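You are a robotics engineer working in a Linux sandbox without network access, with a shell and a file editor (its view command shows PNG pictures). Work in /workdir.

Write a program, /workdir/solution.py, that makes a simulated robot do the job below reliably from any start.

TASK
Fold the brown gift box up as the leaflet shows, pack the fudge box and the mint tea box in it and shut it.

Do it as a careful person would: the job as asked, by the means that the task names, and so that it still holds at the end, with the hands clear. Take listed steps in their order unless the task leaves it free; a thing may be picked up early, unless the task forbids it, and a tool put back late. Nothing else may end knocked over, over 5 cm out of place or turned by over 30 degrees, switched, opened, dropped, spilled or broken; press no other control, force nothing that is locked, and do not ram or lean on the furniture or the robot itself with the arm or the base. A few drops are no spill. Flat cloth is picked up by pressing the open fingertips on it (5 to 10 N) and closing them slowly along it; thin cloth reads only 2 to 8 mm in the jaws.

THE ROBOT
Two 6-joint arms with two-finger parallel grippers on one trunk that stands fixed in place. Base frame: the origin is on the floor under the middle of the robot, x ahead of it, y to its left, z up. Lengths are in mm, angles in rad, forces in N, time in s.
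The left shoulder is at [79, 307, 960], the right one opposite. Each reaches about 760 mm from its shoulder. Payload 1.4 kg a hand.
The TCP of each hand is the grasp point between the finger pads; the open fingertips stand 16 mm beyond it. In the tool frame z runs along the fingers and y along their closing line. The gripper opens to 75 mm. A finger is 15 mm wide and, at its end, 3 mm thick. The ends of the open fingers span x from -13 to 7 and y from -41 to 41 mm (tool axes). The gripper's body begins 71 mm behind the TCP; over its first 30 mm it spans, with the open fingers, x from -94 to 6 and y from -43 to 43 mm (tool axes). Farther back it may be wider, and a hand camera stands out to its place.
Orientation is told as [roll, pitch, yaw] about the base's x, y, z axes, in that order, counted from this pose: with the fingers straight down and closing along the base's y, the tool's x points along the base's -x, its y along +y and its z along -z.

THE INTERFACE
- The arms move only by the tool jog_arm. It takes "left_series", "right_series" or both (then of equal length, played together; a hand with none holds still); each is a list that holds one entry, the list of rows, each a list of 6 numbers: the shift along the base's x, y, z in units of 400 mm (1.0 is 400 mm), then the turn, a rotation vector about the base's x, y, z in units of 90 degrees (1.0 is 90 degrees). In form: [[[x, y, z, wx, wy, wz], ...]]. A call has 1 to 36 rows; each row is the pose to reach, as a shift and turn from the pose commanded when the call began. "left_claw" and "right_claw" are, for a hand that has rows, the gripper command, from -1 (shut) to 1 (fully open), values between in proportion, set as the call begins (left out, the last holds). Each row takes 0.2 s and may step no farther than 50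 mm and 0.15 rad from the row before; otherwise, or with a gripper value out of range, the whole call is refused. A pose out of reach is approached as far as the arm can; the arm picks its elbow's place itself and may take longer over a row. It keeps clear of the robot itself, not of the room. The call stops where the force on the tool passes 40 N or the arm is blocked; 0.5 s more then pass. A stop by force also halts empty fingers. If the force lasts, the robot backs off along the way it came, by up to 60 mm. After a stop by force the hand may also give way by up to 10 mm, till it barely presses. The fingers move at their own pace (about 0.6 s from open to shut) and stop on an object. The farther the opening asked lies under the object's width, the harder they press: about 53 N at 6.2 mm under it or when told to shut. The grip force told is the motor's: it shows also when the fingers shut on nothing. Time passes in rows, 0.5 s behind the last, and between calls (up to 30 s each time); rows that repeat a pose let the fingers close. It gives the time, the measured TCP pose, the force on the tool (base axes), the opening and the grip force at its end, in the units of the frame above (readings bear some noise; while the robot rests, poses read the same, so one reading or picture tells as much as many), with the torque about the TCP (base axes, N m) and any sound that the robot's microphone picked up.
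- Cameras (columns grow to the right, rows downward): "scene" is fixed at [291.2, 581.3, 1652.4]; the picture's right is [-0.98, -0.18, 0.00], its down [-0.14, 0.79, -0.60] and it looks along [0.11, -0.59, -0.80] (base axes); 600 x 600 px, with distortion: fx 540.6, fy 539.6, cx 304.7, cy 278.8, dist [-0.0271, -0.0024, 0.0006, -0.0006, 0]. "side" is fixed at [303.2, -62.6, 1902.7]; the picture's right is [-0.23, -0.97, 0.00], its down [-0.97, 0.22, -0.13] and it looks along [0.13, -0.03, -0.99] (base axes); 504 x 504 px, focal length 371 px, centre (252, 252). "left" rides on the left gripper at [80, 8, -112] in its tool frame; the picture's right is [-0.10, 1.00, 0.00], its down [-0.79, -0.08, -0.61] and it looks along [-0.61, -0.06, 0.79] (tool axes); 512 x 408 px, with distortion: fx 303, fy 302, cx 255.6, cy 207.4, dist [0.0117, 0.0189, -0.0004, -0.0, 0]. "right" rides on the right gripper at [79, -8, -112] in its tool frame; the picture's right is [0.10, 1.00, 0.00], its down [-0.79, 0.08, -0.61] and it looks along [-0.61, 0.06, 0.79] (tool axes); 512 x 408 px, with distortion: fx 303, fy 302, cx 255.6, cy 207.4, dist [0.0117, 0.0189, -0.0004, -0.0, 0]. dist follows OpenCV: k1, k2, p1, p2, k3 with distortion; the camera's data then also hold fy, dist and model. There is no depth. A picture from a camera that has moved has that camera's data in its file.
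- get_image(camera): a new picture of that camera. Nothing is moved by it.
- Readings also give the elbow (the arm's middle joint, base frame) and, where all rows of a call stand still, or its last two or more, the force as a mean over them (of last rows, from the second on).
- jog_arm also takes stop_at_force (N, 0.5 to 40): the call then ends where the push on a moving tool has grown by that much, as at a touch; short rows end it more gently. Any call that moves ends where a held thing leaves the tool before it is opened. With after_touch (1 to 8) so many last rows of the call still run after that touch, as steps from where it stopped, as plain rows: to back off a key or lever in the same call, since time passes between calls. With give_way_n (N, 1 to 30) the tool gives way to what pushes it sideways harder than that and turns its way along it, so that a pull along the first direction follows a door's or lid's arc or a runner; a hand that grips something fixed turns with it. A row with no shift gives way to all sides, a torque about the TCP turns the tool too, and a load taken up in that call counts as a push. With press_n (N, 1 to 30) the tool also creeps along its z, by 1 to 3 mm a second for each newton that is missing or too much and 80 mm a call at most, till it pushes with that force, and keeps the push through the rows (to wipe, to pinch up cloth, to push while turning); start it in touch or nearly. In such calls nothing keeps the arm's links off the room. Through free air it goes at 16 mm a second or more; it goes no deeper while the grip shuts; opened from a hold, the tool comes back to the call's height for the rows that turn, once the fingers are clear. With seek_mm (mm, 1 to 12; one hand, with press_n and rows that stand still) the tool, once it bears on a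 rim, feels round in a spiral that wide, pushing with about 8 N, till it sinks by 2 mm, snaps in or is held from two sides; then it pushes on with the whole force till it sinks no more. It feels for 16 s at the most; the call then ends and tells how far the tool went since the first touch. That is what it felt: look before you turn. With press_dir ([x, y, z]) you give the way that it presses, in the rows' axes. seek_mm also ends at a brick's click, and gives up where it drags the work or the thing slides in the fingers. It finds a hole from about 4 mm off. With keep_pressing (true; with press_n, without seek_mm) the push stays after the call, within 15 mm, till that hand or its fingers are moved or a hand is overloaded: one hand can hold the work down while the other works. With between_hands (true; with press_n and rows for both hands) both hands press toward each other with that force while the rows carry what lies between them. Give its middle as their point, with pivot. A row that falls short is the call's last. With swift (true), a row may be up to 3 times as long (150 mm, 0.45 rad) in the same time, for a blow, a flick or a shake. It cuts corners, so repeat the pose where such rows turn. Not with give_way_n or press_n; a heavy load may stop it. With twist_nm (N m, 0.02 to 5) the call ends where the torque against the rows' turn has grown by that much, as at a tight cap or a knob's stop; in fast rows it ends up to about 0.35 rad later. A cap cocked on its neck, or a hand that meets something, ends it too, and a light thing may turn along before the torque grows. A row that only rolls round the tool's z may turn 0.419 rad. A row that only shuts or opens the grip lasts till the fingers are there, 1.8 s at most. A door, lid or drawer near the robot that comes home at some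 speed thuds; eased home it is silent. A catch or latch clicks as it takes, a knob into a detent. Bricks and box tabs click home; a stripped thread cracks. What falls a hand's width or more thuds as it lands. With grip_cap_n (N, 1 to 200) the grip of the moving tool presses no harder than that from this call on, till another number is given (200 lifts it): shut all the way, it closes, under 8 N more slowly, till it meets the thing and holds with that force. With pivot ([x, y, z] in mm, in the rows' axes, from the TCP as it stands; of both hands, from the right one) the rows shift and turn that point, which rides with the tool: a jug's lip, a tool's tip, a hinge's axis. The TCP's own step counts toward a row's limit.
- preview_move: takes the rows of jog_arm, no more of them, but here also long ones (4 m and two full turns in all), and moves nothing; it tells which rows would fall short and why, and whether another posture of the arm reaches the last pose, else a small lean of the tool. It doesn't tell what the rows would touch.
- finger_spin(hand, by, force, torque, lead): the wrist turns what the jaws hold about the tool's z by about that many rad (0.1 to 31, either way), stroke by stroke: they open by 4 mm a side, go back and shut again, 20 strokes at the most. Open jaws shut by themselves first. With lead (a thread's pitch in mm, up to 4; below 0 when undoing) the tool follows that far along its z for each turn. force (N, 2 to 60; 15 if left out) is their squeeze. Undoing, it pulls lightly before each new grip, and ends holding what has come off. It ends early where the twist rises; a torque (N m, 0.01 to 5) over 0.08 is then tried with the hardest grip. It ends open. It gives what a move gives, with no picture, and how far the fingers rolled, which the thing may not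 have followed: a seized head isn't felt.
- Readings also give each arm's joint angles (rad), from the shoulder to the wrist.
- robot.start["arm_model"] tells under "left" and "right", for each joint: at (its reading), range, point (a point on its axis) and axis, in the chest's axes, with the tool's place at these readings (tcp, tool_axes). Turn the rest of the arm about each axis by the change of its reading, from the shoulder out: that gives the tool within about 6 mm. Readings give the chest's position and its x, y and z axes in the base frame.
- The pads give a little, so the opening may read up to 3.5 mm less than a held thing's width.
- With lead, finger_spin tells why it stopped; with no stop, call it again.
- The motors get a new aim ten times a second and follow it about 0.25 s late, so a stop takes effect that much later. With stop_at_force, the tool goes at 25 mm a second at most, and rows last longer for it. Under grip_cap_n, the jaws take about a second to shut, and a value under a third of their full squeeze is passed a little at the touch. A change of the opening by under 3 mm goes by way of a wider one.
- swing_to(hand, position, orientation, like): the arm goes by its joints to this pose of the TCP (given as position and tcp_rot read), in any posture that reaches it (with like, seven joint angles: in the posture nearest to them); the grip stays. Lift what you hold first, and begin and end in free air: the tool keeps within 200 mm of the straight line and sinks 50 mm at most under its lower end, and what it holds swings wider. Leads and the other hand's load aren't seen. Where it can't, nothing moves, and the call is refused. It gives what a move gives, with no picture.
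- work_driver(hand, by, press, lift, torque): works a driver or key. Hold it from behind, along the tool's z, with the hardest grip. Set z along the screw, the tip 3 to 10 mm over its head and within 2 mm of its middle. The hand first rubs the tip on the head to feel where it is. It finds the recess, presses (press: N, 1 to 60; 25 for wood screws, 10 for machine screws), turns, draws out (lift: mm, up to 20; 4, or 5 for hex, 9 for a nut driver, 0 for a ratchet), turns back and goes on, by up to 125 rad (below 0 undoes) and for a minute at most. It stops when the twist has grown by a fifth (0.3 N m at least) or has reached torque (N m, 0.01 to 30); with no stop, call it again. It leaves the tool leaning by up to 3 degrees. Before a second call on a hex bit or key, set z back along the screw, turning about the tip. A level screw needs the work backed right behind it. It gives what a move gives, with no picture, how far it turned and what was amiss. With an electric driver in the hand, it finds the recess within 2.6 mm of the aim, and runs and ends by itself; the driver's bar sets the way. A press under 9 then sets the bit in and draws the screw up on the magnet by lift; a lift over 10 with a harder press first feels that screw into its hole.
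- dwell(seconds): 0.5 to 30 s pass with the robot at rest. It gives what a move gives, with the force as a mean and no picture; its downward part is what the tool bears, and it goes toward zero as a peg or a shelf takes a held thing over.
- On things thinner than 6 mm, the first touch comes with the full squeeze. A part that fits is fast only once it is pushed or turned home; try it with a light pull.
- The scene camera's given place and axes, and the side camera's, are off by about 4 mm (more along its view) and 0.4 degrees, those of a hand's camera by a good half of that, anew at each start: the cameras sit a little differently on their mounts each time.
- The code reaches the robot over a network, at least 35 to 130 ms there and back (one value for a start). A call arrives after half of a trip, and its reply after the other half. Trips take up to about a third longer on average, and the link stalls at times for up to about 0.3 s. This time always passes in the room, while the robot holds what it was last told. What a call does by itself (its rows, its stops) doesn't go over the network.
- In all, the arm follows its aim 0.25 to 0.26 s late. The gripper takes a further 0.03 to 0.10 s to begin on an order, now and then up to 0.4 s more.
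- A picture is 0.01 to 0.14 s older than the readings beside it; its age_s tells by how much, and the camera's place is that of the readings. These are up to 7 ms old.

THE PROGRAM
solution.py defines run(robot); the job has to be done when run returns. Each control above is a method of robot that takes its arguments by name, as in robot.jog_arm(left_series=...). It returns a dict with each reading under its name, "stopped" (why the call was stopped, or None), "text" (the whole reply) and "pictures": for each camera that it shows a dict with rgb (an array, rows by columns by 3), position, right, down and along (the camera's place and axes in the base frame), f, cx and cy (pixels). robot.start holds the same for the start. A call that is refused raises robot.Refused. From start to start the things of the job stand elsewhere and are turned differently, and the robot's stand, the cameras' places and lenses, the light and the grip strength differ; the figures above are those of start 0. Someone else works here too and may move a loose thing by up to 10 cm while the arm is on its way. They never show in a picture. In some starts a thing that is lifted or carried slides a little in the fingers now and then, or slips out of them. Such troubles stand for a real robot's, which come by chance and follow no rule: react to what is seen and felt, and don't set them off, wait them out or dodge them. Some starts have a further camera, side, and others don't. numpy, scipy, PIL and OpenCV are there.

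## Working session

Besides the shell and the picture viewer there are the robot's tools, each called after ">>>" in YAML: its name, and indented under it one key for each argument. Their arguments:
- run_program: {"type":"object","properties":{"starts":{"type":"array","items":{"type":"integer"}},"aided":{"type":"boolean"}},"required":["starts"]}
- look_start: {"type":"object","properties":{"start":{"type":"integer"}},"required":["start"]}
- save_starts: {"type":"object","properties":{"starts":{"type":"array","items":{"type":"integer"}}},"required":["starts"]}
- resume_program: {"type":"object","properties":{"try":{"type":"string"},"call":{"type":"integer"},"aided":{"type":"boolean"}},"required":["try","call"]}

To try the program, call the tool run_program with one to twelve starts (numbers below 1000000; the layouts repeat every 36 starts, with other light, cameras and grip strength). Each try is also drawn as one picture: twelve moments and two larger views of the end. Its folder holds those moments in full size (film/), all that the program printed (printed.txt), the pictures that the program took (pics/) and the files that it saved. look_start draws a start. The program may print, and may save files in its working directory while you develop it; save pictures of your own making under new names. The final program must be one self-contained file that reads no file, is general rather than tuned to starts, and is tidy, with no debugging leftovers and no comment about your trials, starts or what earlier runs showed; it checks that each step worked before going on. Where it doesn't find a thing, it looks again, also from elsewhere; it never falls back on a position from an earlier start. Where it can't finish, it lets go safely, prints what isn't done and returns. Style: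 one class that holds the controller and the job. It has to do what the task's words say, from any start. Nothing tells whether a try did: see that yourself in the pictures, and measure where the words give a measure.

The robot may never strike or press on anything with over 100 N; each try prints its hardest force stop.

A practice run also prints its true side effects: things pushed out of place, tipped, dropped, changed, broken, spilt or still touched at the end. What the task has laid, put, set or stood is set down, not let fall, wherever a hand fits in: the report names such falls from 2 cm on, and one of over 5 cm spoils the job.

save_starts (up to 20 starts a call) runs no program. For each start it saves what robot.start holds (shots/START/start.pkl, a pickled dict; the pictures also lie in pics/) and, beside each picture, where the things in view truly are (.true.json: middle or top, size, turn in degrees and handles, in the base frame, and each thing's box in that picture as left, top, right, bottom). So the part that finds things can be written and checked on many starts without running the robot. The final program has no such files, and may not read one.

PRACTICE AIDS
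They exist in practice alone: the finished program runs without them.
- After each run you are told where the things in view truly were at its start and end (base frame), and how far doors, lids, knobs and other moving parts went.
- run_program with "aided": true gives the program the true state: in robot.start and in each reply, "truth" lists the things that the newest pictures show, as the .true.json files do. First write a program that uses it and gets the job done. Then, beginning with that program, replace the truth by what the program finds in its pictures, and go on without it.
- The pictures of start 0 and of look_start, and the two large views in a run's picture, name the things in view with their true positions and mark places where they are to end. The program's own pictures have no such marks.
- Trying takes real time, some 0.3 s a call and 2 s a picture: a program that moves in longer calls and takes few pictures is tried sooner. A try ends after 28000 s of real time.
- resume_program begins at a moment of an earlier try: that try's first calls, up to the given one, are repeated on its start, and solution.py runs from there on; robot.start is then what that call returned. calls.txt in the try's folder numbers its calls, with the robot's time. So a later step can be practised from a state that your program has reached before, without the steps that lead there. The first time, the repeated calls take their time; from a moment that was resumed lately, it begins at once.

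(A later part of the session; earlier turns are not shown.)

```bash
cd /workdir && cat src/d_prep.py src/e_fold.py
```

```text
    # ------------------------------------------------------------------ getting ready

    def hover(self, place, y=0.0):
        """Both hands, open, to this place of the left hand and to its mirror image."""
        self.swing({hand: self.at(hand, place[:3], tool(*place[3:]), box=(0, y, 0)) for hand in HANDS},
                   dict.fromkeys(HANDS, OPEN))

    def park(self, *hands):
        """Takes hands, by way of a height over the walls, to where they are clear of the box and see it."""
        ways = {}
        for hand in hands or HANDS:
            tip, axes, _ = self.true_pose(hand, self.arms[hand].aim)
            goal = self.at(hand, PARK[:3], tool(*PARK[3:]), box=(0, self.box[1], 0))
            ways[hand] = [(tip, axes, np.zeros(3)), (np.maximum(tip, (0, -np.inf, TABLE + 100)), axes, np.zeros(3)), goal]
        self.move(ways, step=40)

    def calibrate(self):
        """Finds the flat blank and learns from it where the cameras and the fingertips truly are."""
        def look_from(place):
            self.hover(place)
            return [self.look(name) for name in (*HANDS, *self.fixed)]

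        for arm in self.arms.values():
            arm.errors, arm.doubt, arm.camera_shift = np.zeros(len(HIDDEN)), np.diag(HIDDEN ** 2.0), np.zeros(3)
        for place in SURVEY:
            views = look_from(place)
            if self.find_blank(views) > 0.55:
                break
        else:
            raise RuntimeError('the blank is not to be seen')
        self.align_fixed(views[2:])
        good, sightings = {hand: [] for hand in HANDS}, {hand: [] for hand in HANDS}
        for spot in CALIBRATION:
            self.hover(spot, 0.6 * self.box[1])
            for view in map(self.look, HANDS):
                if self.learn_errors(view, sightings[view.name]):
                    good[view.name].append(view)
        self.trace(f'good {[len(seen) for seen in good.values()]}')
        before, views = self.box, look_from(place)
        self.find_blank(views)
        if np.abs(self.box - before).max() > 6 or min(map(len, good.values())) < 5:
            raise RuntimeError('the pictures of the blank do not agree')
        for hand in HANDS:
            self.learn_fingertips(hand, good[hand])
        self.map_room(views + good['left'][2:] + good['right'][2:])

    # ------------------------------------------------------------------ holding and moving the box

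    def touch(self, hand, point, axes, way, push=(0, 0, 0), gap=0.0, box=None):
        """The pose in which the fingers' end, coming along this way, just meets a point."""
        corners = np.array([(x, s * (gap / 2 + 3), 0) for x in (-8, 6) for s in (1, -1)]) @ axes.T
        weights = np.exp(corners @ unit(way) / 1.5)
        return self.at(hand, point - weights @ corners / weights.sum(), axes, push, box)

    def pad(self, hand, point, axes, finger, push=(0, 0, 0), gap=OPEN):
        """The pose in which the end of one finger's pad is at a point; finger is 1 or -1 along the tool's y."""
        return self.at(hand, point - axes[:, 1] * finger * gap / 2, axes, push)

    def hold(self, hand, spot, axes, force=20.0, above=60):
        """Sets a shut hand on the card from above and leaves it pressing there."""
        def pose(height, push=0.0):
            return self.touch(hand, vec(*spot, 3) - axes[:, 2] * (height - 3), axes, DOWN, push * DOWN)

        self.move({hand: [pose(above), pose(12)]}, gaps={hand: 0})
        self.move({hand: [pose(3), pose(3, force)]}, step=5)

    def feel_table(self, hand, pose):
        """Goes to a pose in which a finger should just touch the table, presses lightly and learns where it does."""
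        tip, axes, _ = pose
        self.move({hand: [(tip + (0, 0, 10), axes, np.zeros(3)), pose, (tip, axes, 6 * DOWN)]}, step=12, rest=1)
        self.arms[hand].rise += np.clip(self.true_pose(hand)[0][2] - tip[2], -8, 8)
        self.trace(f'felt {self.arms[hand].rise:.1f}')

    def check_card(self, hand):
        if not 0.8 < self.gap(hand) < 8:
            raise RuntimeError(f'the {hand} hand has no card between its fingers')

    def miss(self, hand):
        """Where a fingertip is, from where it should be."""
        return self.true_pose(hand)[0] - self.true_pose(hand, self.arms[hand].aim)[0]

    def astray(self, hand):
        return np.linalg.norm(self.miss(hand))

    def draw_back(self, hand, way, **options):
        """Ends a hand's push and draws it back along its fingers."""
        tip, axes, _ = self.true_pose(hand, self.arms[hand].aim)
        self.move({hand: [(tip - back * axes[:, 2], axes, np.zeros(3)) for back in (0, 15, way)]}, **options)

    def lift(self, hand, height=60, **options):
        """Takes a hand straight up."""
        tip, axes, _ = self.true_pose(hand, self.arms[hand].aim)
        self.move({hand: [(tip, axes, np.zeros(3)), (tip + (0, 0, height), axes, np.zeros(3))]}, **options)

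    def drag(self, goal, force=7.0, above=60):
        """Slides the blank to a new pose under two fingertips."""
        def pose(hand, spot, box, height=3.0, push=0.0):
            point = turn('z', box[2]) @ vec(*spot, height) + (*box[:2], 0)
            return self.touch(hand, point * (1, SIDE[hand], 1), tool(22, 8, -75), DOWN, push * DOWN, box=np.zeros(3))

        def cost(hand, spot):
            x, y, _ = middle = (self.box + goal) / 2
            room = min(20, *(self.room(hand, pose(hand, spot, box)) for box in (self.box, goal)))
            return np.linalg.norm(pose(hand, spot, middle)[0][:2] - (max(x, 350), y + SIDE[hand] * 220)) - 8 * room

        def poses(*where):
            return {hand: pose(hand, spots[hand], *where) for hand in HANDS}

        def ways(*stages):
            return {hand: [stage[hand] for stage in stages] for hand in HANDS}

        flat = SPOTS[:2] if any(self.angles.values()) else SPOTS
        spots = {hand: min(flat, key=lambda spot: cost(hand, spot)) for hand in HANDS}
        self.move(ways(poses(self.box, above), poses(self.box, 12)), gaps=dict.fromkeys(HANDS, 0))
        self.move(ways(poses(self.box, 3), poses(self.box, 3, force)), step=5)
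        stages = []
        for before, box in zip(np.linspace(self.box, goal, 7), np.linspace(self.box, goal, 7)[1:]):
            start, stage = poses(before, 3), poses(box, 3, force)
            stages.append({hand: (tip, axes, push + 0.4 * force * (tip - start[hand][0]) / (np.linalg.norm(tip - start[hand][0]) + 1))
                           for hand, (tip, axes, push) in stage.items()})
        self.move(ways(*stages), step=12)
        for _ in range(3):
            misses = {hand: (tip - self.true_pose(hand)[0]) * (1, 1, 0) for hand, (tip, _, _) in stages[-1].items()}
            self.trace('drag')
            if max(map(np.linalg.norm, misses.values())) < 4:
                break
            self.move({hand: (self.true_pose(hand, self.arms[hand].aim)[0] + misses[hand], *stages[-1][hand][1:])
                       for hand in HANDS}, step=8, rest=1)
        self.move(ways(poses(goal, 3, force), poses(goal, 3), poses(goal, 15), poses(goal, above)), step=15)
        self.box = np.array(goal, float)

    # ------------------------------------------------------------------ folding

    def trace(self, tag):
        pass

    def pinch_up(self, hand, hinge, edge, axes, angle=50, press=21.0, above=60):
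        """Pinches a flat flap between its hinge and its free edge and rocks the hand, which bends the flap up."""
        hinge, edge = vec(*hinge, 3), vec(*edge, 3)
        along, width = unit(edge - hinge), np.linalg.norm(edge - hinge)
        foot = edge - (OPEN - 6) * along

        def pose(degrees, height=0.0, force=0.0, gap=OPEN):
            rock = expm(np.cross(along, -DOWN) * np.radians(degrees - tilt))
            return self.at(hand, foot + rock @ along * gap / 2 - height * DOWN, rock @ axes, force * DOWN)

        for tilt in (2.0, 2.8, 1.0, 2.0, 3.3, 0.3):
            self.move({hand: [pose(0, above), pose(0, 35)]}, gaps={hand: OPEN}, grip_cap_n=200)
            self.measure(by=hand)
            self.move({hand: [pose(0, 10), pose(0, 5), pose(0), pose(0, 0, press)]}, step=8, rest=1)
            self.grip({hand: 0}, rows=5, grip_cap_n=14)
            gap = self.gap(hand)
            self.trace('pinched')
            if gap > width - 4:
                self.move({hand: [pose(degrees, 0, press, gap) for degrees in np.linspace(0, angle, 9)[1:]]},
                          step=8, firm=False)
                self.trace('rocked')
            if self.gap(hand) > width - 8 and gap > width - 4:
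                self.move({hand: [pose(angle, 0, 4), pose(angle - 6, 0, 2), pose(angle - 12, 8), pose(angle - 25, above)]},
                          step=15, gaps={hand: OPEN}, grip_cap_n=200)
                self.renew_command()
                return
            self.lift(hand, 25, gaps={hand: self.gap(hand) + 4})
            self.renew_command()
        raise RuntimeError('a flap could not be lifted')

    def fold_front_wall(self):
        def pose(angle, pushing=True, offset=(0, 0, 0)):
            fold = turn('y', angle)
            radius = np.interp(angle, (20, 45, 70, 90), (61, 55, 52, 44))
            sink = np.interp(angle, (20, 45, 70, 85), (15, 10, 4, 0))
            force = np.interp(angle, (20, 50, 135, 146), (3.5, 4.5, 7, 10)) * pushing
            way = turn('y', max(angle, np.interp(angle, (20, 40), (90, 70))))[:, 2]
            return self.touch('right', vec(-64, 55, 1.5) + fold @ vec(-radius, 0, -1.5 - sink) + offset,
                              tool(28, np.interp(angle, (40, 130), (5, 25)), -90), way, force * way)

        holding = tool(33, -5, -90)
        self.move({'right': pose(20, False, (-12, 0, 90)), 'left': self.at('left', (38, 85, 80), holding)},
                  gaps=dict.fromkeys(HANDS, 0))
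        self.hold('left', (38, 35), holding, 18)
        self.measure('front wall', by='right')
        start = np.clip(self.angles['front wall'], 20, 45)
        self.move({'right': [pose(start, False, (-12, 0, z)) for z in (40, 0)]})
        for angles in ([start], np.linspace(start, 55, 5)[1:], (65, 75, 90), (100, 110, 120, 130, 138, 146)):
            self.move({'right': [pose(angle) for angle in angles]}, step=8, rest=1)
            self.trace(angles[-1])
            if self.astray('right') > 28:
                raise RuntimeError('the front wall does not give way')
        self.wait(6)
        self.move({'right': [pose(angle, False) for angle in (120, 100, 80, 70)] + [pose(70, False, (0, 0, 70))]}, step=15)
        self.lift('left', 90)
        self.angles.update({'front wall': 86, 'floor': ROCKED})

    def fold_back_wall(self):
        def gripping(angle, out=0.0, slant=26):
            fold = turn('y', -angle)
            ear = fold @ turn('x', np.interp(angle, (35, 70, 115, 160), (8, 0, 0, -22)))
            axes = ear @ turn('z', -slant) @ tool(90)
            return self.at('left', vec(64, 100, 1.5) + ear @ vec(42, 40 + out, 0), axes)

        def under(back, height):
            axes = turn('z', -26) @ turn('y', 4) @ tool(62)
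            return self.pad('left', vec(104 + back * sin(26), 140 + back * cos(26), height), axes, 1, gap=44)

        holding = tool(30, 10, -90)
        self.swing({'left': under(45, 60)}, {'left': 44})
        self.move({'right': self.at('right', (0, 100, 100), holding)}, gaps={'right': 0})
        self.hold('right', (15, 45), holding, 12)
        self.angles['floor'] = 0
        self.measure('back wall', 'left back ear')
        self.feel_table('left', under(42, 2.5))
        self.move({'left': [under(42, 9), under(30, 7.5), under(0, 8)]}, step=12)
        self.trace(14)
        self.move({'left': gripping(35)}, step=12, rest=3, gaps={'left': 0})
        self.trace(35)
        self.check_card('left')
        self.park('right')
        start, goal = self.box.copy(), vec(410, -45, 7)
        for angles in ((45, 55, 65, 75, 85, 95), (105, 115, 125), (135, 145, 152, 160)):
            way = []
            for angle in angles:
                self.box = start + np.clip((angle - 65) / 60, 0, 1) * (goal - start)
                way.append(gripping(angle))
            self.move({'left': way}, step=12, rest=1)
            self.trace(angle)
        self.wait(6)
        start, goal, way = self.box.copy(), vec(390, 0, 0), []
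        for angle in (145, 130, 110, 95, 88):
            self.box = start + np.clip((140 - angle) / 45, 0, 1) * (goal - start)
            way.append(gripping(angle))
        self.move({'left': way}, step=15)
        self.angles['back wall'] = 86
        self.grip({'left': 42})
        self.move({'left': [gripping(88, 30, 28), gripping(88, 60, 45)]})
        self.trace(75)

    def hold_front_wall(self, hand, place):
        """Grips the front wall from above, slides the box to this place and holds it down there."""
        axes = tool(33, 0, -90)

        def pose(back, press=0.0):
            return self.at(hand, vec(-65, 45, 35) - axes[:, 2] * back, axes, press * DOWN)

        self.move({hand: [pose(110), pose(55)]}, gaps={hand: 56})
        self.move({hand: pose(0)}, step=15)
        self.grip({hand: 0}, rows=4)
        self.check_card(hand)
        self.box = np.array(place, float)
        self.move({hand: [pose(0), pose(0, 11)]}, step=10)
        self.trace('held')

    def hold_back_ear(self, hand):
        """Grips a folded back ear lightly and presses it down on the floor, which stands the back wall upright."""
        def pose(wall, back=0.0, press=0.0):
            axes = tool(-2, 0.75 * wall - 37, 0)
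            return self.at(hand, vec(64, 100, 1.5) + turn('y', -wall) @ vec(37, 0, 48) - axes[:, 2] * back, axes, press * DOWN)

        self.move({hand: [pose(70, 100), pose(70, 50)]}, gaps={hand: 50})
        self.move({hand: pose(70)}, step=15)
        self.grip({hand: 0.6}, rows=4)
        self.trace('ear gripped')
        self.move({hand: [pose(82, 0, 2), pose(91, 0, 4), pose(91, 0, 16)]}, step=6, rest=1)
        self.trace('ear held')

    def let_go(self, hand, gap=45):
        """Ends a hand's push, opens it and draws it back along its fingers."""
        tip, axes, _ = self.true_pose(hand, self.arms[hand].aim)
        self.move({hand: (tip, axes, np.zeros(3))})
        self.grip({hand: gap}, rows=2)
        self.move({hand: (tip - 80 * axes[:, 2], axes, np.zeros(3))}, step=20)

    def sweep(self, hand, hinge, leans, force, far):
        """Sweeps a flap far inward about an upright hinge with a shut hand, so that it comes to rest square."""
        s = np.sign(hinge[0])

        def pose(angle, pushing=True, offset=(0, 0, 0)):
            axes = tool(*(np.interp(angle, (0, 90, 150), row) for row in leans))
            way = vec(-s * cos(angle), -sin(angle), 0)
            point = hinge + 44 * vec(-s * sin(angle), cos(angle), 0) - 1.5 * way + offset
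            point[2] = min(point[2], 160)
            return self.touch(hand, point, axes, way, pushing * np.interp(angle, (0, 150), (0, force)) * way)

        self.move({hand: [pose(-50, False, (0, 70, 90)), pose(-50, False, (0, 45, 25))]}, gaps={hand: 0})
        self.move({hand: [pose(angle) for angle in (-50, -25, 0, 25, 50, 75)]}, step=12)
        self.trace('half')
        self.move({hand: [pose(angle) for angle in np.linspace(95, far, 4)]}, step=10, rest=1)
        self.trace('far')
        self.wait(5)
        self.move({hand: [pose(angle, False) for angle in (125, 95, 65)] + [pose(65, False, (0, 50, 70))]}, step=15)
        self.trace('left')

    def fold_ear(self, hand, wall):
        if wall == 'back':
            self.sweep(hand, vec(65, 100, 24), ((45, 45, 45), (30, 33, 35), (20, 20, 34)), 2.2, 152)
        else:
            self.sweep(hand, vec(-65, 100, 24), ((28, 40, 42), (20, 12, -5), (-90, -85, -75)), 2.2, 152)
        self.angles[f'{hand} {wall} ear'] = 90

    def side_point(self, outer, roll, reach):
        """A point on the inner wall's outside, and the way into the card there; roll is the turn from the outer wall."""
        top, inner = outer + roll / 4, outer + roll
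        way = vec(0, -sin(inner), cos(inner))
        return vec(0, 103.3 + 65 * cos(outer) + 6.7 * cos(top) + reach * cos(inner),
                   1.5 + 65 * sin(outer) + 6.7 * sin(top) + reach * sin(inner)) - 1.5 * way, way

    def raise_side(self, hand):
        """Stands a side's outer wall up."""
        def pose(radius, angle, out, force=0.0):
            way = vec(0, -sin(angle), cos(angle))
            point = vec(0, 103.3 + radius * cos(angle), 1.5 + radius * sin(angle)) - 1.5 * way
            return self.touch(hand, point, tool(out, 25, 0), way, force * way)

        def low(v, z, out=55):
            return self.touch(hand, vec(0, v, z), tool(out, 25, 0), DOWN)

        self.move({hand: [low(265, 50), low(262, 25)]}, gaps={hand: 0})
        self.measure(hand + ' inner wall', by=hand)
        self.feel_table(hand, low(258, 0))
        self.move({hand: [low(258, 7), low(245, 6), low(222, 6)]}, step=10)
        self.move({hand: [pose(118, 10, 55), pose(117, 20, 55, 1), pose(115, 35, 52, 1), pose(113, 50, 48, 1),
                          pose(111, 62, 45, 1), pose(109, 74, 42, 1)]}, step=12, rest=4)
        self.trace('lifted')
        self.move({hand: [pose(110, 50, 48), pose(110, 28, 55), pose(100, 14, 55), pose(76, 16, 55)]}, step=15, rest=1)
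        self.trace('deep')
        self.move({hand: [pose(74, angle, 58 - angle / 5, 0.5 + angle / 60) for angle in (25, 40, 55, 70, 85, 98)]}, step=10, rest=1)
        self.trace('up')
        self.wait(5)
        self.move({hand: [pose(74, angle, 58 - angle / 5) for angle in (80, 60, 45)] + [pose(115, 48, 40)]}, step=20)
        self.trace('rests')
        self.angles[hand + ' outer wall'] = 50

    def roll_side(self, hand):
        """Rolls the inner wall over with one finger while the other backs the outer wall, and presses it home."""
        def pose(outer, roll, out, gap, back=0.0):
            point, way = self.side_point(outer, roll, 47)
            axes = tool(out, np.interp(roll, (60, 150), (28, 45)), 0)
            return self.pad(hand, point + (15, 0, 0) - (back + np.interp(roll, (30, 100), (3, 0))) * way, axes, -1, gap=gap)

        def backing(v, z, out):
            return self.pad(hand, vec(15, v, z), tool(out, 28, 0), 1, gap=66)

        if self.angles[hand + ' inner wall'] < 50:
            self.move({hand: pose(50, 21, 38, OPEN, 20)}, gaps={hand: OPEN})
            self.move({hand: [pose(50, 21, 38, OPEN), pose(90, 35, 32, OPEN), pose(92, 60, 30, OPEN)]}, step=10)
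        else:
            self.move({hand: backing(185, 60, 45)}, gaps={hand: 66})
            self.move({hand: [backing(150, 32, 45), backing(125, 40, 45), backing(105, 48, 42)]}, step=10)
        self.trace('roll 60')
        for roll, out, gap in (90, 26, 66), (120, 10, 50), (150, 0, 32), (170, 0, 17):
            self.move({hand: [pose(90, roll - 12, out + 4, gap), pose(90, roll, out, gap)]}, step=8, gaps={hand: gap}, rest=1)
            self.trace(f'roll {roll}')
            if self.astray(hand) > 24 or self.gap(hand) > gap + 8:
                raise RuntimeError('the side wall does not roll over')
            self.angles.update({hand + ' wall top': 0.2 * roll, hand + ' inner wall': 0.45 * roll})

    def press_home(self, hand):
        """Presses a rolled side wall down with the gripper's throat, squeezing it lightly, till its tabs click in."""
        def astride(top, press=0.0):
            axes = tool(0, 45, 0)
            return self.at(hand, vec(-32, 100, top) - axes @ THROAT, axes, press * DOWN)

        self.clicks = 0
        self.move({hand: astride(76)}, gaps={hand: 9.3}, rest=2)
        self.box[1] += SIDE[hand] * (self.place_of(hand)[1] - 100)
        self.trace('loose')
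        self.arms[hand].bears = THROAT
        for press, gap in ((16, 9.3), (26, 9.3), (32, 9.3), (32, 8.6), (35, 8.0), (37, 9.3)):
            self.move({hand: astride(69, press)}, step=4, gaps={hand: gap}, rest=4)
            self.trace(f'press {press} {gap}')
            if self.clicks >= 2:
                break
        self.move({hand: astride(69)})
        self.arms[hand].bears = np.zeros(3)
        self.grip({hand: 30})
        self.lift(hand, 80)
        if self.clicks < 2:
            raise RuntimeError('its tabs did not click home')
        self.angles.update({'back wall': 88, 'front wall': 88, f'{hand} outer wall': 90, f'{hand} wall top': 80,
                            f'{hand} inner wall': 100})
        self.trace('free')
```

```bash
cd /workdir && cat src/f_pack.py src/h_job.py
```

```text
    # ------------------------------------------------------------------ the small boxes

    def room(self, hand, pose):
        """How much room a hand has in this pose: to the trunk, the wall and the leaflet, and in its joints."""
        q = self.posture(hand, *pose[:2])
        if q is None:
            return -np.inf
        tip, axes, axis, point = self.chain(hand, q)
        balls = np.r_[tip + np.array([(80, 0, -128), (-15, 0, -100), (-70, 0, -90)]) @ axes.T,
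                      [point[4] - 40 * axis[4], point[4] + 40 * axis[4]]]
        trunk = np.hypot(np.maximum(balls[:, 0] - 152, 0), balls[:, 2] - np.clip(balls[:, 2], *TRUNK)) - 15
        ahead, left, up = ((balls - (*self.leaflet[:2], TABLE)) @ turn('z', self.leaflet[2])).T
        leaflet = np.hypot(np.maximum(0.47 * up - 0.88 * ahead, 0), np.maximum(left, 0))
        limits = self.arms[hand].limits
        return min((np.min([trunk, leaflet, balls[:, 1] - self.table[2]], axis=0) - (20, 48, 48, 36, 36)).min(),
                   2 * np.degrees(np.minimum(q - limits[:, 0], limits[:, 1] - q).min()) - 12, np.degrees(q[2]) - 30)

    def grasp_pose(self, hand, place, lean, back=0.0, height=9.0):
        axes = tool(0, lean, 0)
        return self.at(hand, vec(0, 0, height) - back * axes[:, 2], axes, box=place)

    def choose_grasp(self, hand, place, leans):
        """The way round and the lean with most room for gripping a small box across its width, or None."""
        grasps = [(vec(*place[:2], yaw), lean) for lean in leans for yaw in (place[2] + 90) % 180 + vec(-270, -90, 90)
                  if abs(yaw) < 115]
        rooms = [min(40, *(self.room(hand, self.grasp_pose(hand, *grasp, *off)) for off in ((0, 9), (70, 9), (70, 45))))
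                 for grasp in grasps]
        return grasps[int(np.argmax(rooms))] if max(rooms, default=0) > 0 else None

    def find_item(self, name, views):
        """Looks for a small box in these pictures, and then with all cameras from one place after another."""
        for spot in [None] + SURVEY + [(450, 330, 230, 0, 25, 0), (330, 330, 230, 0, 0, 45)]:
            if spot:
                self.hover(spot)
                views = [self.look(camera) for camera in (*HANDS, *self.fixed)]
            place = self.spot_item(name, views)
            if place is not None:
                self.items[name] = place
                if spot:
                    self.hover(PARK, self.box[1])
                return
        raise RuntimeError(f'the {name} is not to be seen')

    def in_box(self, points):
        """Points of the base frame in the gift box's frame."""
        return (points - np.r_[self.box[:2], TABLE]) @ turn('z', self.box[2])

    def is_inside(self, name):
        return self.angles['left inner wall'] > 90 and (np.abs(self.in_box(np.r_[self.items[name][:2], 0])[:2]) < (64, 100)).all()

    def pick(self, hand, name, place, lean):
        """Looks at a small box from close by, grips it and lifts it a little."""
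        floor, gap, lifted = (3, ITEMS[name][1] + 14, 92) if self.is_inside(name) else (0, OPEN, 35)
        self.swing({hand: self.grasp_pose(hand, place, lean, 70, 45 + lifted - 35)}, {hand: gap})
        for _ in range(3):
            self.move({hand: self.grasp_pose(hand, place, lean, 70)}, rest=1)
            before = place
            place, fit = self.fit_item(name, self.look(hand), lambda x: self.item_corners(name, x, floor), place, (16, 16, 8))
            self.trace(f'item {place} {fit:.2f}')
            if fit < 0.7:
                raise RuntimeError(f'the {name} is no longer where it was')
            self.items[name] = place
            if np.linalg.norm(place - before) < 15:
                break
        self.move({hand: [self.grasp_pose(hand, place, lean, back, 9 + floor) for back in (40, 0)]}, step=12, rest=1)
        self.grip({hand: 0}, rows=5, grip_cap_n=30)
        self.trace('gripped')
        self.load = hand, name, place, lean
        self.move({hand: self.grasp_pose(hand, place, lean, 0, lifted)}, step=12)
        self.check_grip(hand, name)

    def grips(self, hand, name):
        return abs(self.gap(hand) - ITEMS[name][1] + 1) < 5

    def check_grip(self, hand, name):
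        if not self.grips(hand, name):
            raise RuntimeError(f'the {name} is not in the hand')

    def put_back(self, hand, name, place, lean):
        """Lays a small box that is still in the hand down where it was picked up."""
        if self.grips(hand, name):
            height = 95 if self.place_of(hand)[1] < 200 else 40
            self.lift(hand, max(height - self.place_of(hand)[2], 0))
            self.move({hand: [self.grasp_pose(hand, place, lean, 0, z) for z in (height, 9)]}, step=12, rest=2)

    def in_hand(self, hand, name, axes):
        """How far the middle of a held box's bottom lies from the fingertips, as its near end shows."""
        def corners(x):
            return view.tip + (CORNERS * ITEMS[name] + (x[0], 0, x[1] - 9)) @ axes @ view.tool.T

        self.check_grip(hand, name)
        view = self.look(hand)
        view.clear[int(self.project(view, view.tip)[0][1]) - 30:] = False
        x, fit = self.fit_item(name, view, corners, np.zeros(2), (6, 4))
        self.trace(f'in hand {x} {fit:.2f}')
        return vec(x[0], 0, x[1]) * (fit > 0.7) - (0, 0, 9)

    def set_down(self, hand, name, lean, frame, spots, floor=0.0):
        """Carries the held box by way of these spots in a frame, lowers it till it bears and lets go."""
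        axes = tool(0, lean, 0)
        middle = self.in_hand(hand, name, axes)

        def pose(spot, press=0.0):
            return self.at(hand, spot - middle, axes, press * DOWN, frame)

        goal = vec(*spots[-1][:2], floor)
        self.move({hand: [pose(vec(*spot)) for spot in spots] + [pose(goal + (0, 0, 12))]}, step=12)
        self.check_grip(hand, name)
        self.move({hand: [pose(goal), pose(goal, 3)]}, step=4, rest=1)
        self.trace('down')
        self.load = None
        self.grip({hand: ITEMS[name][1] + 9}, grip_cap_n=200)
        self.move({hand: [pose(goal), pose(goal + (-8, 0, 30)), pose(goal + (-25, 0, 100))]}, step=15)

    def store(self, hand, name, spot):
        """Lays a small box at a spot beside the work, lengthwise ahead."""
        leans = [lean for lean in (30, 15, 0, 45, -15) if self.room(hand, self.grasp_pose(hand, spot, lean)) > 0]
        grasp = self.choose_grasp(hand, self.items[name], leans)
        if grasp is None:
            self.draw_near(hand, name, spot)
            return
        self.pick(hand, name, *grasp)
        self.move({hand: self.grasp_pose(hand, spot, grasp[1], 0, 40)}, step=15)
        self.set_down(hand, name, grasp[1], spot, [(0, 0, 25)])
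        self.items[name] = spot

    def draw_near(self, hand, name, spot):
        """Slides a small box that is out of the grip's reach toward a spot, under a fingertip."""
        start = self.items[name]
        way = unit(spot[:2] - start[:2])

        def pose(slid, height, press=0.0, trial=None):
            return self.touch(hand, vec(0, 0, height), axes if trial is None else trial, DOWN, press * DOWN,
                              box=(*start[:2] + slid * way, 0))

        axes = max((tool(10, 0, -90), tool(10, 25, -60), tool(15, 45, -30)),
                   key=lambda trial: self.room(hand, pose(0, 20, 0, trial)))
        self.move({hand: [pose(0, 90), pose(0, 32)]}, gaps={hand: 0})
        self.move({hand: [pose(0, 20), pose(0, 20, 6), pose(110, 20, 6), pose(110, 20), pose(110, 60)]}, step=10)
        self.items[name] = vec(*start[:2] + 100 * way, start[2])

    def look_inside(self, hand, name):
        """Where a small box lies in the gift box, in its frame, or None."""
        self.move({hand: self.at(hand, (-10, 25, 135), tool(5, 10, -90))}, gaps={hand: OPEN}, rest=1)
        view = self.look(hand)
        rim = np.array([(u, v, 67) for u in (-61, 61) for v in (-93, 93)])
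        view.clear &= self.cover(view, rim @ turn('z', self.box[2]).T + (*self.box[:2], TABLE))
        place = self.spot_item(name, [view])
        if place is None:
            return None
        self.items[name], fit = self.fit_item(name, view, lambda x: self.item_corners(name, x, 3), place, (8, 8, 6))
        self.trace(f'inside {self.items[name]} {fit:.2f}')
        return self.in_box(self.item_corners(name, self.items[name]))

    def pack(self, hand, name, place, lean):
        """Puts a small box into the gift box on this hand's side, against the back wall."""
        u = 65 - ITEMS[name][0] / 2
        self.pick(hand, name, place, lean)
        way = [(-20, 260, 50)] * (not self.is_inside(name)) + [(-20, 190, 95)]
        self.move({hand: [self.at(hand, spot, tool(0, lean, 0)) for spot in way]}, step=20)
        self.set_down(hand, name, lean, self.box, [(u - 20, 190, 86), (u - 15, 40, 88), (u, 40, 80), (u, 40, 50)], 3)

    # ------------------------------------------------------------------ the steps of the job

    def survey(self, *hinges):
        """Parks both hands and finds the box again, wherever it has got to. Gives the pictures."""
        self.park()
        self.renew_command()
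        box, angles = self.box, dict(self.angles)
        for place, wide in ((None, False), (None, True), (SURVEY[0], True), (SURVEY[1], True)):
            if place:
                self.hover(place)
            self.box, self.angles, views = box, dict(angles), self.look_at_table()
            if self.measure(*hinges, views=views, wide=wide) > 0.25:
                return views
        self.box, self.angles = box, angles
        raise RuntimeError('the gift box is not to be seen')

    def confirm(self, undone, least=-0.45):
        """Checks that these hinges are folded, and no longer at the angles named."""
        views = self.survey()
        failed = {name: angle for name, angle in undone.items() if self.shows(views, name, angle) < least}
        if failed:
            self.angles.update(failed)
            raise RuntimeError(f'not folded: {", ".join(failed)}')

    def measure_lid(self):
        """Measures the angles of the lid and of its tuck flap from above both sides."""
        self.hover((self.box[0] + 30, 170, 300, 30, 22, -90), self.box[1])
        self.measure('lid', 'tuck flap')
        self.hover(PARK, self.box[1])

    def place_box(self, hand, place):
        """Finds the box, and slides it by its front wall if it stands far from this place."""
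        self.survey()
        if (np.abs(self.box - place) > (14, 20, 6)).any():
            self.hold_front_wall(hand, place)
            self.let_go(hand)
            self.survey()

    def plan_slide(self):
        """The poses by which the blank gets past the leaflet to where both hands reach its front and back walls."""
        def clash(box):
            return (self.footprint(self.panels(box), 0) & leaflet).sum()

        def cost(way):
            return sum(np.linalg.norm(b - a) + sum(map(clash, np.linspace(a, b, 7)[1:]))
                       for a, b in zip([self.box] + way, way))

        leaflet = self.footprint(self.leaflet_faces()[:1], 15)
        goal = min(FIRST_PLACES, key=clash)
        ways = [[goal]]
        if abs(goal[2] - self.box[2]) > 50:
            ways += [[vec(x, y, self.box[2]), vec(x, y, goal[2]), goal] for x in (290, 320) for y in range(20, 201, 45)]
        way = min(ways, key=cost)
        return [pose for a, b in zip([self.box] + way, way) for pose in np.linspace(a, b, int(abs(b[2] - a[2]) / 45) + 2)[1:]]

    def free_spot(self, hand, name, area):
        """The place nearest to a small box that is outside this area, on the table and easy to reach."""
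        def cost(spot):
            outline = self.footprint([self.item_corners(name, spot)[[0, 2, 6, 4]]], 12)
            room = min(15, *(self.room(hand, self.grasp_pose(hand, spot, 30, back)) for back in (0, 70)))
            return 5 * (outline & area).sum() - 20 * room + np.linalg.norm(spot[:2] - self.items[name][:2]) / 5

        area = area | ~self.footprint([self.rectangle(*self.table)], 0)
        return min((vec(x, SIDE[hand] * y, 0) for x in (380, 420, 460, 500) for y in range(305, 506, 20)), key=cost)

    def make_room(self, way, views):
        """Lays the small boxes aside if the blank or the hands will pass where they lie."""
        poses = [pose for a, b in zip([self.box] + way, way) for pose in np.linspace(a, b, 5)]
        area = self.footprint([self.rectangle(*low) for low in LOW_WAYS]
                              + [panel for pose in poses for panel in self.panels(pose)], 12)
        for hand, name in zip(HANDS, ITEMS):
            for _ in range(3):
                self.find_item(name, views)
                if not (self.footprint([self.item_corners(name, self.items[name])[[0, 2, 6, 4]]], 0) & area).any():
                    break
                spot = self.free_spot(hand, name, area)
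                if np.linalg.norm(spot[:2] - self.items[name][:2]) < 15:
                    break
                self.store(hand, name, spot)
                views = self.survey()

    def lay_blank(self):
        for _ in range(4):
            views = self.survey()
            way = self.plan_slide()
            self.make_room(way, views)
            if (np.abs(self.box - way[-1]) < (12, 20, 5)).all():
                return
            self.drag(way[0])
            for pose in way[1:]:
                self.survey()
                self.drag(pose)
        raise RuntimeError('the blank did not get to its place')

    def stand_front_wall(self):
        self.angles['floor'] = 0
        self.lay_blank()
        if self.angles['front wall'] < 15:
            self.move({'left': self.at('left', (-95, -65, 80), tool(18, 0, -90))})
            self.pinch_up('left', (-64, -65), (-128.7, -65), tool(18, 0, -90))
            self.angles['front wall'] = 20
        if self.angles['back wall'] < 10:
            self.pinch_up('left', (64, 121), (125, 121), tool(0, 0, -90))
            self.angles['back wall'] = 15
        self.fold_front_wall()
        self.confirm({'front wall': 10})

    def stand_back_wall(self):
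        self.angles['floor'] = ROCKED
        self.survey()
        self.fold_back_wall()
        self.confirm({'back wall': 30})

    def start_side(self, hand):
        """Bends an inner wall up a little, so that a finger gets under it later."""
        self.place_box(OTHER[hand], LID_PLACE)
        self.move({hand: self.at(hand, (0, 205, 90), tool(0, 25, 0))})
        self.pinch_up(hand, (0, 175), (0, 238), tool(0, 25, 0), 48)
        self.angles[hand + ' inner wall'] = 20

    def fold_ears(self, hand):
        self.survey()
        self.hold_front_wall(OTHER[hand], SIDES_PLACE)
        for wall in ('back', 'front'):
            if self.angles[f'{hand} {wall} ear'] < 45:
                self.fold_ear(hand, wall)
        self.angles['back wall'] = 70
        self.let_go(OTHER[hand])
        self.confirm({f'{hand} {wall} ear': 0 for wall in ('back', 'front')})

    def stand_side(self, hand):
        self.survey()
        self.hold_front_wall(OTHER[hand], SIDES_PLACE)
        self.raise_side(hand)
        self.let_go(OTHER[hand])
        self.confirm({hand + ' outer wall': 10})

    def lock_side(self, hand):
        """Rolls a side wall over its ears and clicks it home. For the first side the back wall is held upright."""
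        other = OTHER[hand]
        if self.angles[other + ' inner wall'] < 90:
            self.place_box(other, SIDES_PLACE)
            self.hold_back_ear(other)
        else:
            self.survey()
            self.hold_front_wall(other, SIDES_PLACE + (5, 0, 0))
        self.roll_side(hand)
        self.let_go(other, 35)
        self.park(other)
        self.press_home(hand)

    def pack_item(self, hand, name):
        for _ in range(4):
            self.find_item(name, self.survey())
            grasp = self.choose_grasp(hand, self.items[name], (30,))
            if grasp:
                break
            self.store(hand, name, self.free_spot(hand, name, self.footprint(self.panels(), 120)))
        else:
            raise RuntimeError(f'the {name} cannot be gripped')
        self.pack(hand, name, *grasp)
        corners = self.look_inside(hand, name)
        if corners is None or corners[:, 0].min() < -58:
            raise RuntimeError(f'the {name} does not lie in its place')

    def turn_wing(self, hand):
        self.place_box(OTHER[hand], LID_PLACE)
        self.hold_lid(OTHER[hand], 11)
        self.fold_wing(hand)
        self.park(hand)
        self.let_go(OTHER[hand])
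        self.confirm({hand + ' lid wing': 0})

    def shut_lid(self):
        if self.angles['lid'] < 12:
            self.place_box('left', LID_PLACE)
        else:
            self.survey()
        if self.angles['tuck flap']:
            self.measure_lid()
        self.bend_flap('right')
        self.tuck_in('left')
        self.press_shut('right')
        self.park()
        self.wait(5)
        self.confirm({'lid': 52}, 0.4)

    # ------------------------------------------------------------------ the job

    def steps(self):
        return [
            ('find the gift box', self.calibrate),
            ('lay the blank in reach', self.lay_blank),
            ('fold up the front wall', self.stand_front_wall),
            ('fold up the back wall', self.stand_back_wall),
            *((f'lift the {hand} side', self.start_side, hand) for hand in HANDS),
            *((f'fold in the {hand} ears', self.fold_ears, hand) for hand in HANDS),
            ('fold up the right side', self.stand_side, 'right'),
            ('lock the right side', self.lock_side, 'right'),
            ('fold up the left side', self.stand_side, 'left'),
            ('lock the left side', self.lock_side, 'left'),
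            *((f'pack the {name}', self.pack_item, hand, name) for hand, name in zip(HANDS, ITEMS)),
            *((f'fold in the {hand} lid wing', self.turn_wing, hand) for hand in HANDS),
            ('tuck the flap in and shut the lid', self.shut_lid),
        ]

    def withdraw(self):
        """Lets go with both hands and parks them, whatever they were doing."""
        load, self.load = self.load, None
        if load:
            with suppress(RuntimeError):
                self.put_back(*load)
        for hand in sorted(HANDS, key=lambda hand: -self.arms[hand].push[2]):
            self.arms[hand].bears = np.zeros(3)
            if self.place_of(hand)[1] < 290 or self.place_of(hand)[2] < 150:
                with suppress(RuntimeError):
                    self.let_go(hand, min(self.gap(hand) + 35, OPEN))
                with suppress(RuntimeError):
                    self.park(hand)
        with suppress(RuntimeError):
            self.hover(PARK, self.box[1])
        self.renew_command()

    def attempt(self, what, step, *arguments):
        """Tries a step up to three times. Gives whether it worked."""
        for _ in range(3):
            try:
                step(*arguments)
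                return True
            except (RuntimeError, self.robot.Refused) as trouble:
                print(f'Trouble in the step "{what}": {trouble}.')
                self.withdraw()
        return False

    def run(self):
        steps = self.steps()
        while steps and self.attempt(*steps[0]):
            steps.pop(0)
        print('Not done: ' + ', '.join(step[0] for step in steps) + '.' if steps else 'The gift box is packed and shut.')
```

```bash
cd /workdir && cat /tmp/l2.py; echo ------; cat /tmp/l1.py; echo -----; cat exp/lid.py; echo ----; cat tools/build.py; echo; echo ---- OLD; cat /tmp/src_070/g_lid.py
```

```text
import sys; sys.path.insert(0,'/tmp')
from d import *
import chk
A={'front wall':88,'back wall':88}
for h in S.HANDS: A.update({h+' outer wall':90,h+' wall top':80,h+' inner wall':100,h+' front ear':90,h+' back ear':90,h+' lid wing':87})
for box,lid,flap in (((400,0,0),0,0),((386,20,6),0,0),((414,-20,-6),0,0),((370,0,0),20,70),((400,0,0),3,60)):
    print(box,lid,flap); g=setup(box,{**A,'lid':lid,'tuck flap':flap}); g.astray=lambda h:0; g.wait=lambda s:0; g.check_card=lambda h:0; g.miss=lambda h:np.zeros(3)
    g.trace=lambda t:print('   ',t) if 'bent' in t else 0
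    class R(dict):
        def __getitem__(s,k): return 2. if 'gripper_force' in k else dict.__getitem__(s,k)
    p=g.play
    def play(*a,**k): p(*a,**k); g.reading=R(g.reading)
    g.play=play
    chk.panelpts=lambda g,a:{}
    try: g.bend_flap('right'); g.tuck_in('left'); g.press_shut('right'); g.park()
    except Exception as e: import traceback; print(traceback.format_exc()[-300:])
------
import sys; sys.path.insert(0,'/tmp')
from d import *
g=dry(14); g.leaflet=vec(900,0,0); g.table=(0,0,-2000,0)
for z in (240,260,280,300,320):
  for out in (20,30,40,50):
    r=[]
    for ahead in (0,12):
      m=[]
      for h in S.HANDS:
        for x,y in ((400,0),(370,50),(430,-50)):
            m.append(g.room(h,g.at(h,(x,170,z),tool(out,ahead,-90),box=(0,y,0))))
      r.append(min(m))
    print(z,out,np.round(r))
-----
def experiment(g):
    Dev.only = 'lid|tuck|back wall'; Dev.fine = 0
    g.angles.update({'lid': 0, 'tuck flap': 0})
    g.let_go('left')
    g.run_from(16)
----
"""build.py EXPERIMENT [RUN_DIR_PREFIX MARK]... -> solution.py (dev)"""
import sys,glob,pickle,zlib,base64,os
src=''.join(open(f).read() for f in sorted(glob.glob('/workdir/src/[a-y]_*.py')))
res={}
for run,mark in zip(sys.argv[2::2],sys.argv[3::2]):
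    d=f'/workdir/runs/{run}'
    if not os.path.isdir(d): d=sorted(glob.glob(d+'*'))[0]
    m=pickle.load(open(d+'/log.pkl','rb'))['marks'][mark]
    t=pickle.loads(m[1])['reading']['time_s']
    res[t]=base64.b64encode(zlib.compress(pickle.dumps(m))).decode(); print('resume',d.split('/')[-1],'call',m[0],'t',t)
out=src+open('/workdir/tools/devtail.py').read()+f'\nRESUME = {res!r}\n'+open(f'/workdir/exp/{sys.argv[1]}.py').read()
compile(out,'s','exec'); open('/workdir/solution.py','w').write(out)

---- OLD

    # ------------------------------------------------------------------ the lid

    @staticmethod
    def flap_frame(lid, flap):
        """Where the tuck flap's hinge is and how the flap is turned; lid is the lid's tilt from upright."""
        return LID_HINGE + turn('y', -lid) @ vec(0, 0, 124.3), turn('y', -lid - flap)

    def flap_grip(self, hand, lid, flap, press=0.0, back=0.0):
        """The pose of a hand that grips the tuck flap and presses toward the lid's hinge."""
        hinge, rotation = self.flap_frame(lid, flap)
        axes = rotation @ tool(55, 0, -90)
        return self.at(hand, hinge + rotation @ vec(0, 35, 40) - back * axes[:, 2], axes, turn('y', -lid) @ DOWN * press)

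    def hold_lid(self, hand, press):
        """Grips the upright lid by its tuck flap and presses the box down through it."""
        angles = self.angles['lid'] - 2, self.angles['tuck flap']
        self.move({hand: [self.at(hand, (20, 190, 240), tool(45, 20, -90)), self.flap_grip(hand, *angles, back=75)]},
                  gaps={hand: 60})
        self.move({hand: self.flap_grip(hand, *angles)}, step=15)
        self.grip({hand: 0}, rows=4)
        self.check_card(hand)
        self.move({hand: self.flap_grip(hand, *angles, press)})
        self.trace('lid held')

    def fold_wing(self, hand):
        self.sweep(hand, vec(69, 92, 138), ((60, 60, 60), (25, 30, 35), (0, 0, 0)), 3.0, 143)
        self.angles[hand + ' lid wing'] = 85

    def bend_flap(self, hand):
        """Bends the tuck flap that this hand grips as far as the wrist goes, and presses it on with the upper finger."""
        def pressing(lid, flap, force, gap=26):
            hinge, rotation = self.flap_frame(lid, flap)
            point, axes = hinge + rotation @ vec(1.5, 35, 35), turn('y', -most) @ tool(55, 0, -90)
            return self.pad(hand, point - 7 * axes[:, 0], axes, 1, force * unit(LID_HINGE + (-25, 35, 0) - point), gap)

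        most = next((total for total in range(88, 70, -2)
                     if self.solve(hand, *self.flap_grip(hand, 8, total - 3)[:2], self.arms[hand].aim) is not None), 70)
        way = np.linspace((self.angles['lid'], self.angles['tuck flap']), (0.12 * most, 0.88 * most), 6)
        self.move({hand: [self.flap_grip(hand, *angles, 5) for angles in way]}, step=12, rest=2)
        self.trace(f'flap bent {most}')
        self.check_card(hand)
        self.move({hand: pressing(10, most - 4, 5, 10)}, gaps={hand: 10}, rest=1)
        self.move({hand: pressing(9, 90, 6)}, gaps={hand: 26}, rest=1)
        self.trace('flap b')
        for force in np.arange(6, 9.6, 0.5):
            self.move({hand: pressing(7, 102, force)}, step=5, rest=1)
            self.trace(f'flap {force:.1f}')
            if self.miss(hand)[2] < 2:
                break
        self.wait(5)
        self.move({hand: [pressing(4, 85, 4), pressing(2, 62, 0)]}, step=10)
        self.angles.update({'lid': 0, 'tuck flap': 65})
        self.let_go(hand, 50)
        self.trace('creased')

    def tuck_in(self, hand):
        """Folds the tuck flap in with one finger, backs the lid with the other and carries both down between the jaws.

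        The other hand then takes the lid over and presses it shut.
        """
        def astride(lid, flap, reach, lag, back=0.0, down=0.0, off=0.0):
            hinge, rotation = self.flap_frame(lid, flap)
            point, normal = hinge + rotation @ vec(1.5 + off, 22, reach), turn('y', -lid)[:, 0]
            axes = turn('y', lag - lid) @ tool(np.interp(point[2], (130, 240), (40, 54)), 0, -90)
            gap = (1.5 + (hinge - point) @ normal) / cos(lag) if lid > start + 8 else 58
            return self.pad(hand, point - 6 * axes[:, 0], axes, -1, turn('y', -lid) @ vec(back, 0, -down), gap), gap

        def on_lid(lid, force=0.0, off=0.0):
            fold = turn('y', -lid)
            return self.touch(other, LID_HINGE + fold @ vec(1.5 + off, 55, 100), tool(46, -5, -90), -fold[:, 0], force * DOWN)

        other, start = OTHER[hand], self.angles['lid']
        farther = (0, 9, -7)[self.failures]
        stages = [(start + lid, flap, reach + farther * (lid < 8), *rest) for lid, flap, reach, *rest in TUCKING]
        stages += [stage for stage in CLOSING if stage[0] > start + 15]
        pose, gap = astride(*stages[0], off=40)
        way = [(pose[0] + (0, SIDE[hand] * 160, 20), *pose[1:]), pose]
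        self.move({hand: way}, gaps={hand: gap})
        for stage in stages:
            pose, gap = astride(*stage)
            way.append((*pose[:2], np.zeros(3)))
            self.move({hand: pose}, step=8, rest=1, gaps={hand: gap} if abs(gap - self.gap(hand)) > 3.2 else None)
            squeeze = self.reading[hand + '_gripper_force']
            self.trace(f'{stage[0]:.0f} {stage[1:3]} {gap:.0f} {squeeze}')
            if self.astray(hand) > 17 or squeeze > 20 or (squeeze < 0.5 and start + 8 < stage[0] < 60):
                self.move({hand: way[::-1]}, step=12, gaps={hand: OPEN})
                self.angles['lid'] = max(start, 0.5 * (stage[0] - 13))
                raise RuntimeError('the tuck flap slipped from the fingers')
        self.move({other: [self.at(other, (-15, 170, 180), tool(46, -5, -90)), on_lid(62, off=25), on_lid(62)]}, gaps={other: 0})
        self.move({other: [on_lid(68, 1), on_lid(75, 3.5)]}, step=6, rest=1)
        self.trace('taken')
        self.draw_back(hand, 70, step=10, gaps={hand: gap + 6})
        self.trace('let go')
        self.move({other: [on_lid(82, 4.5), on_lid(90, 6), on_lid(91, 9)]}, step=5, rest=2)
        self.trace('shut')
        self.wait(6)
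        self.move({other: [on_lid(90), on_lid(90, off=50)]}, step=8, rest=1)
        self.trace('off')
        self.angles.update({'lid': 90, 'tuck flap': 90})
```

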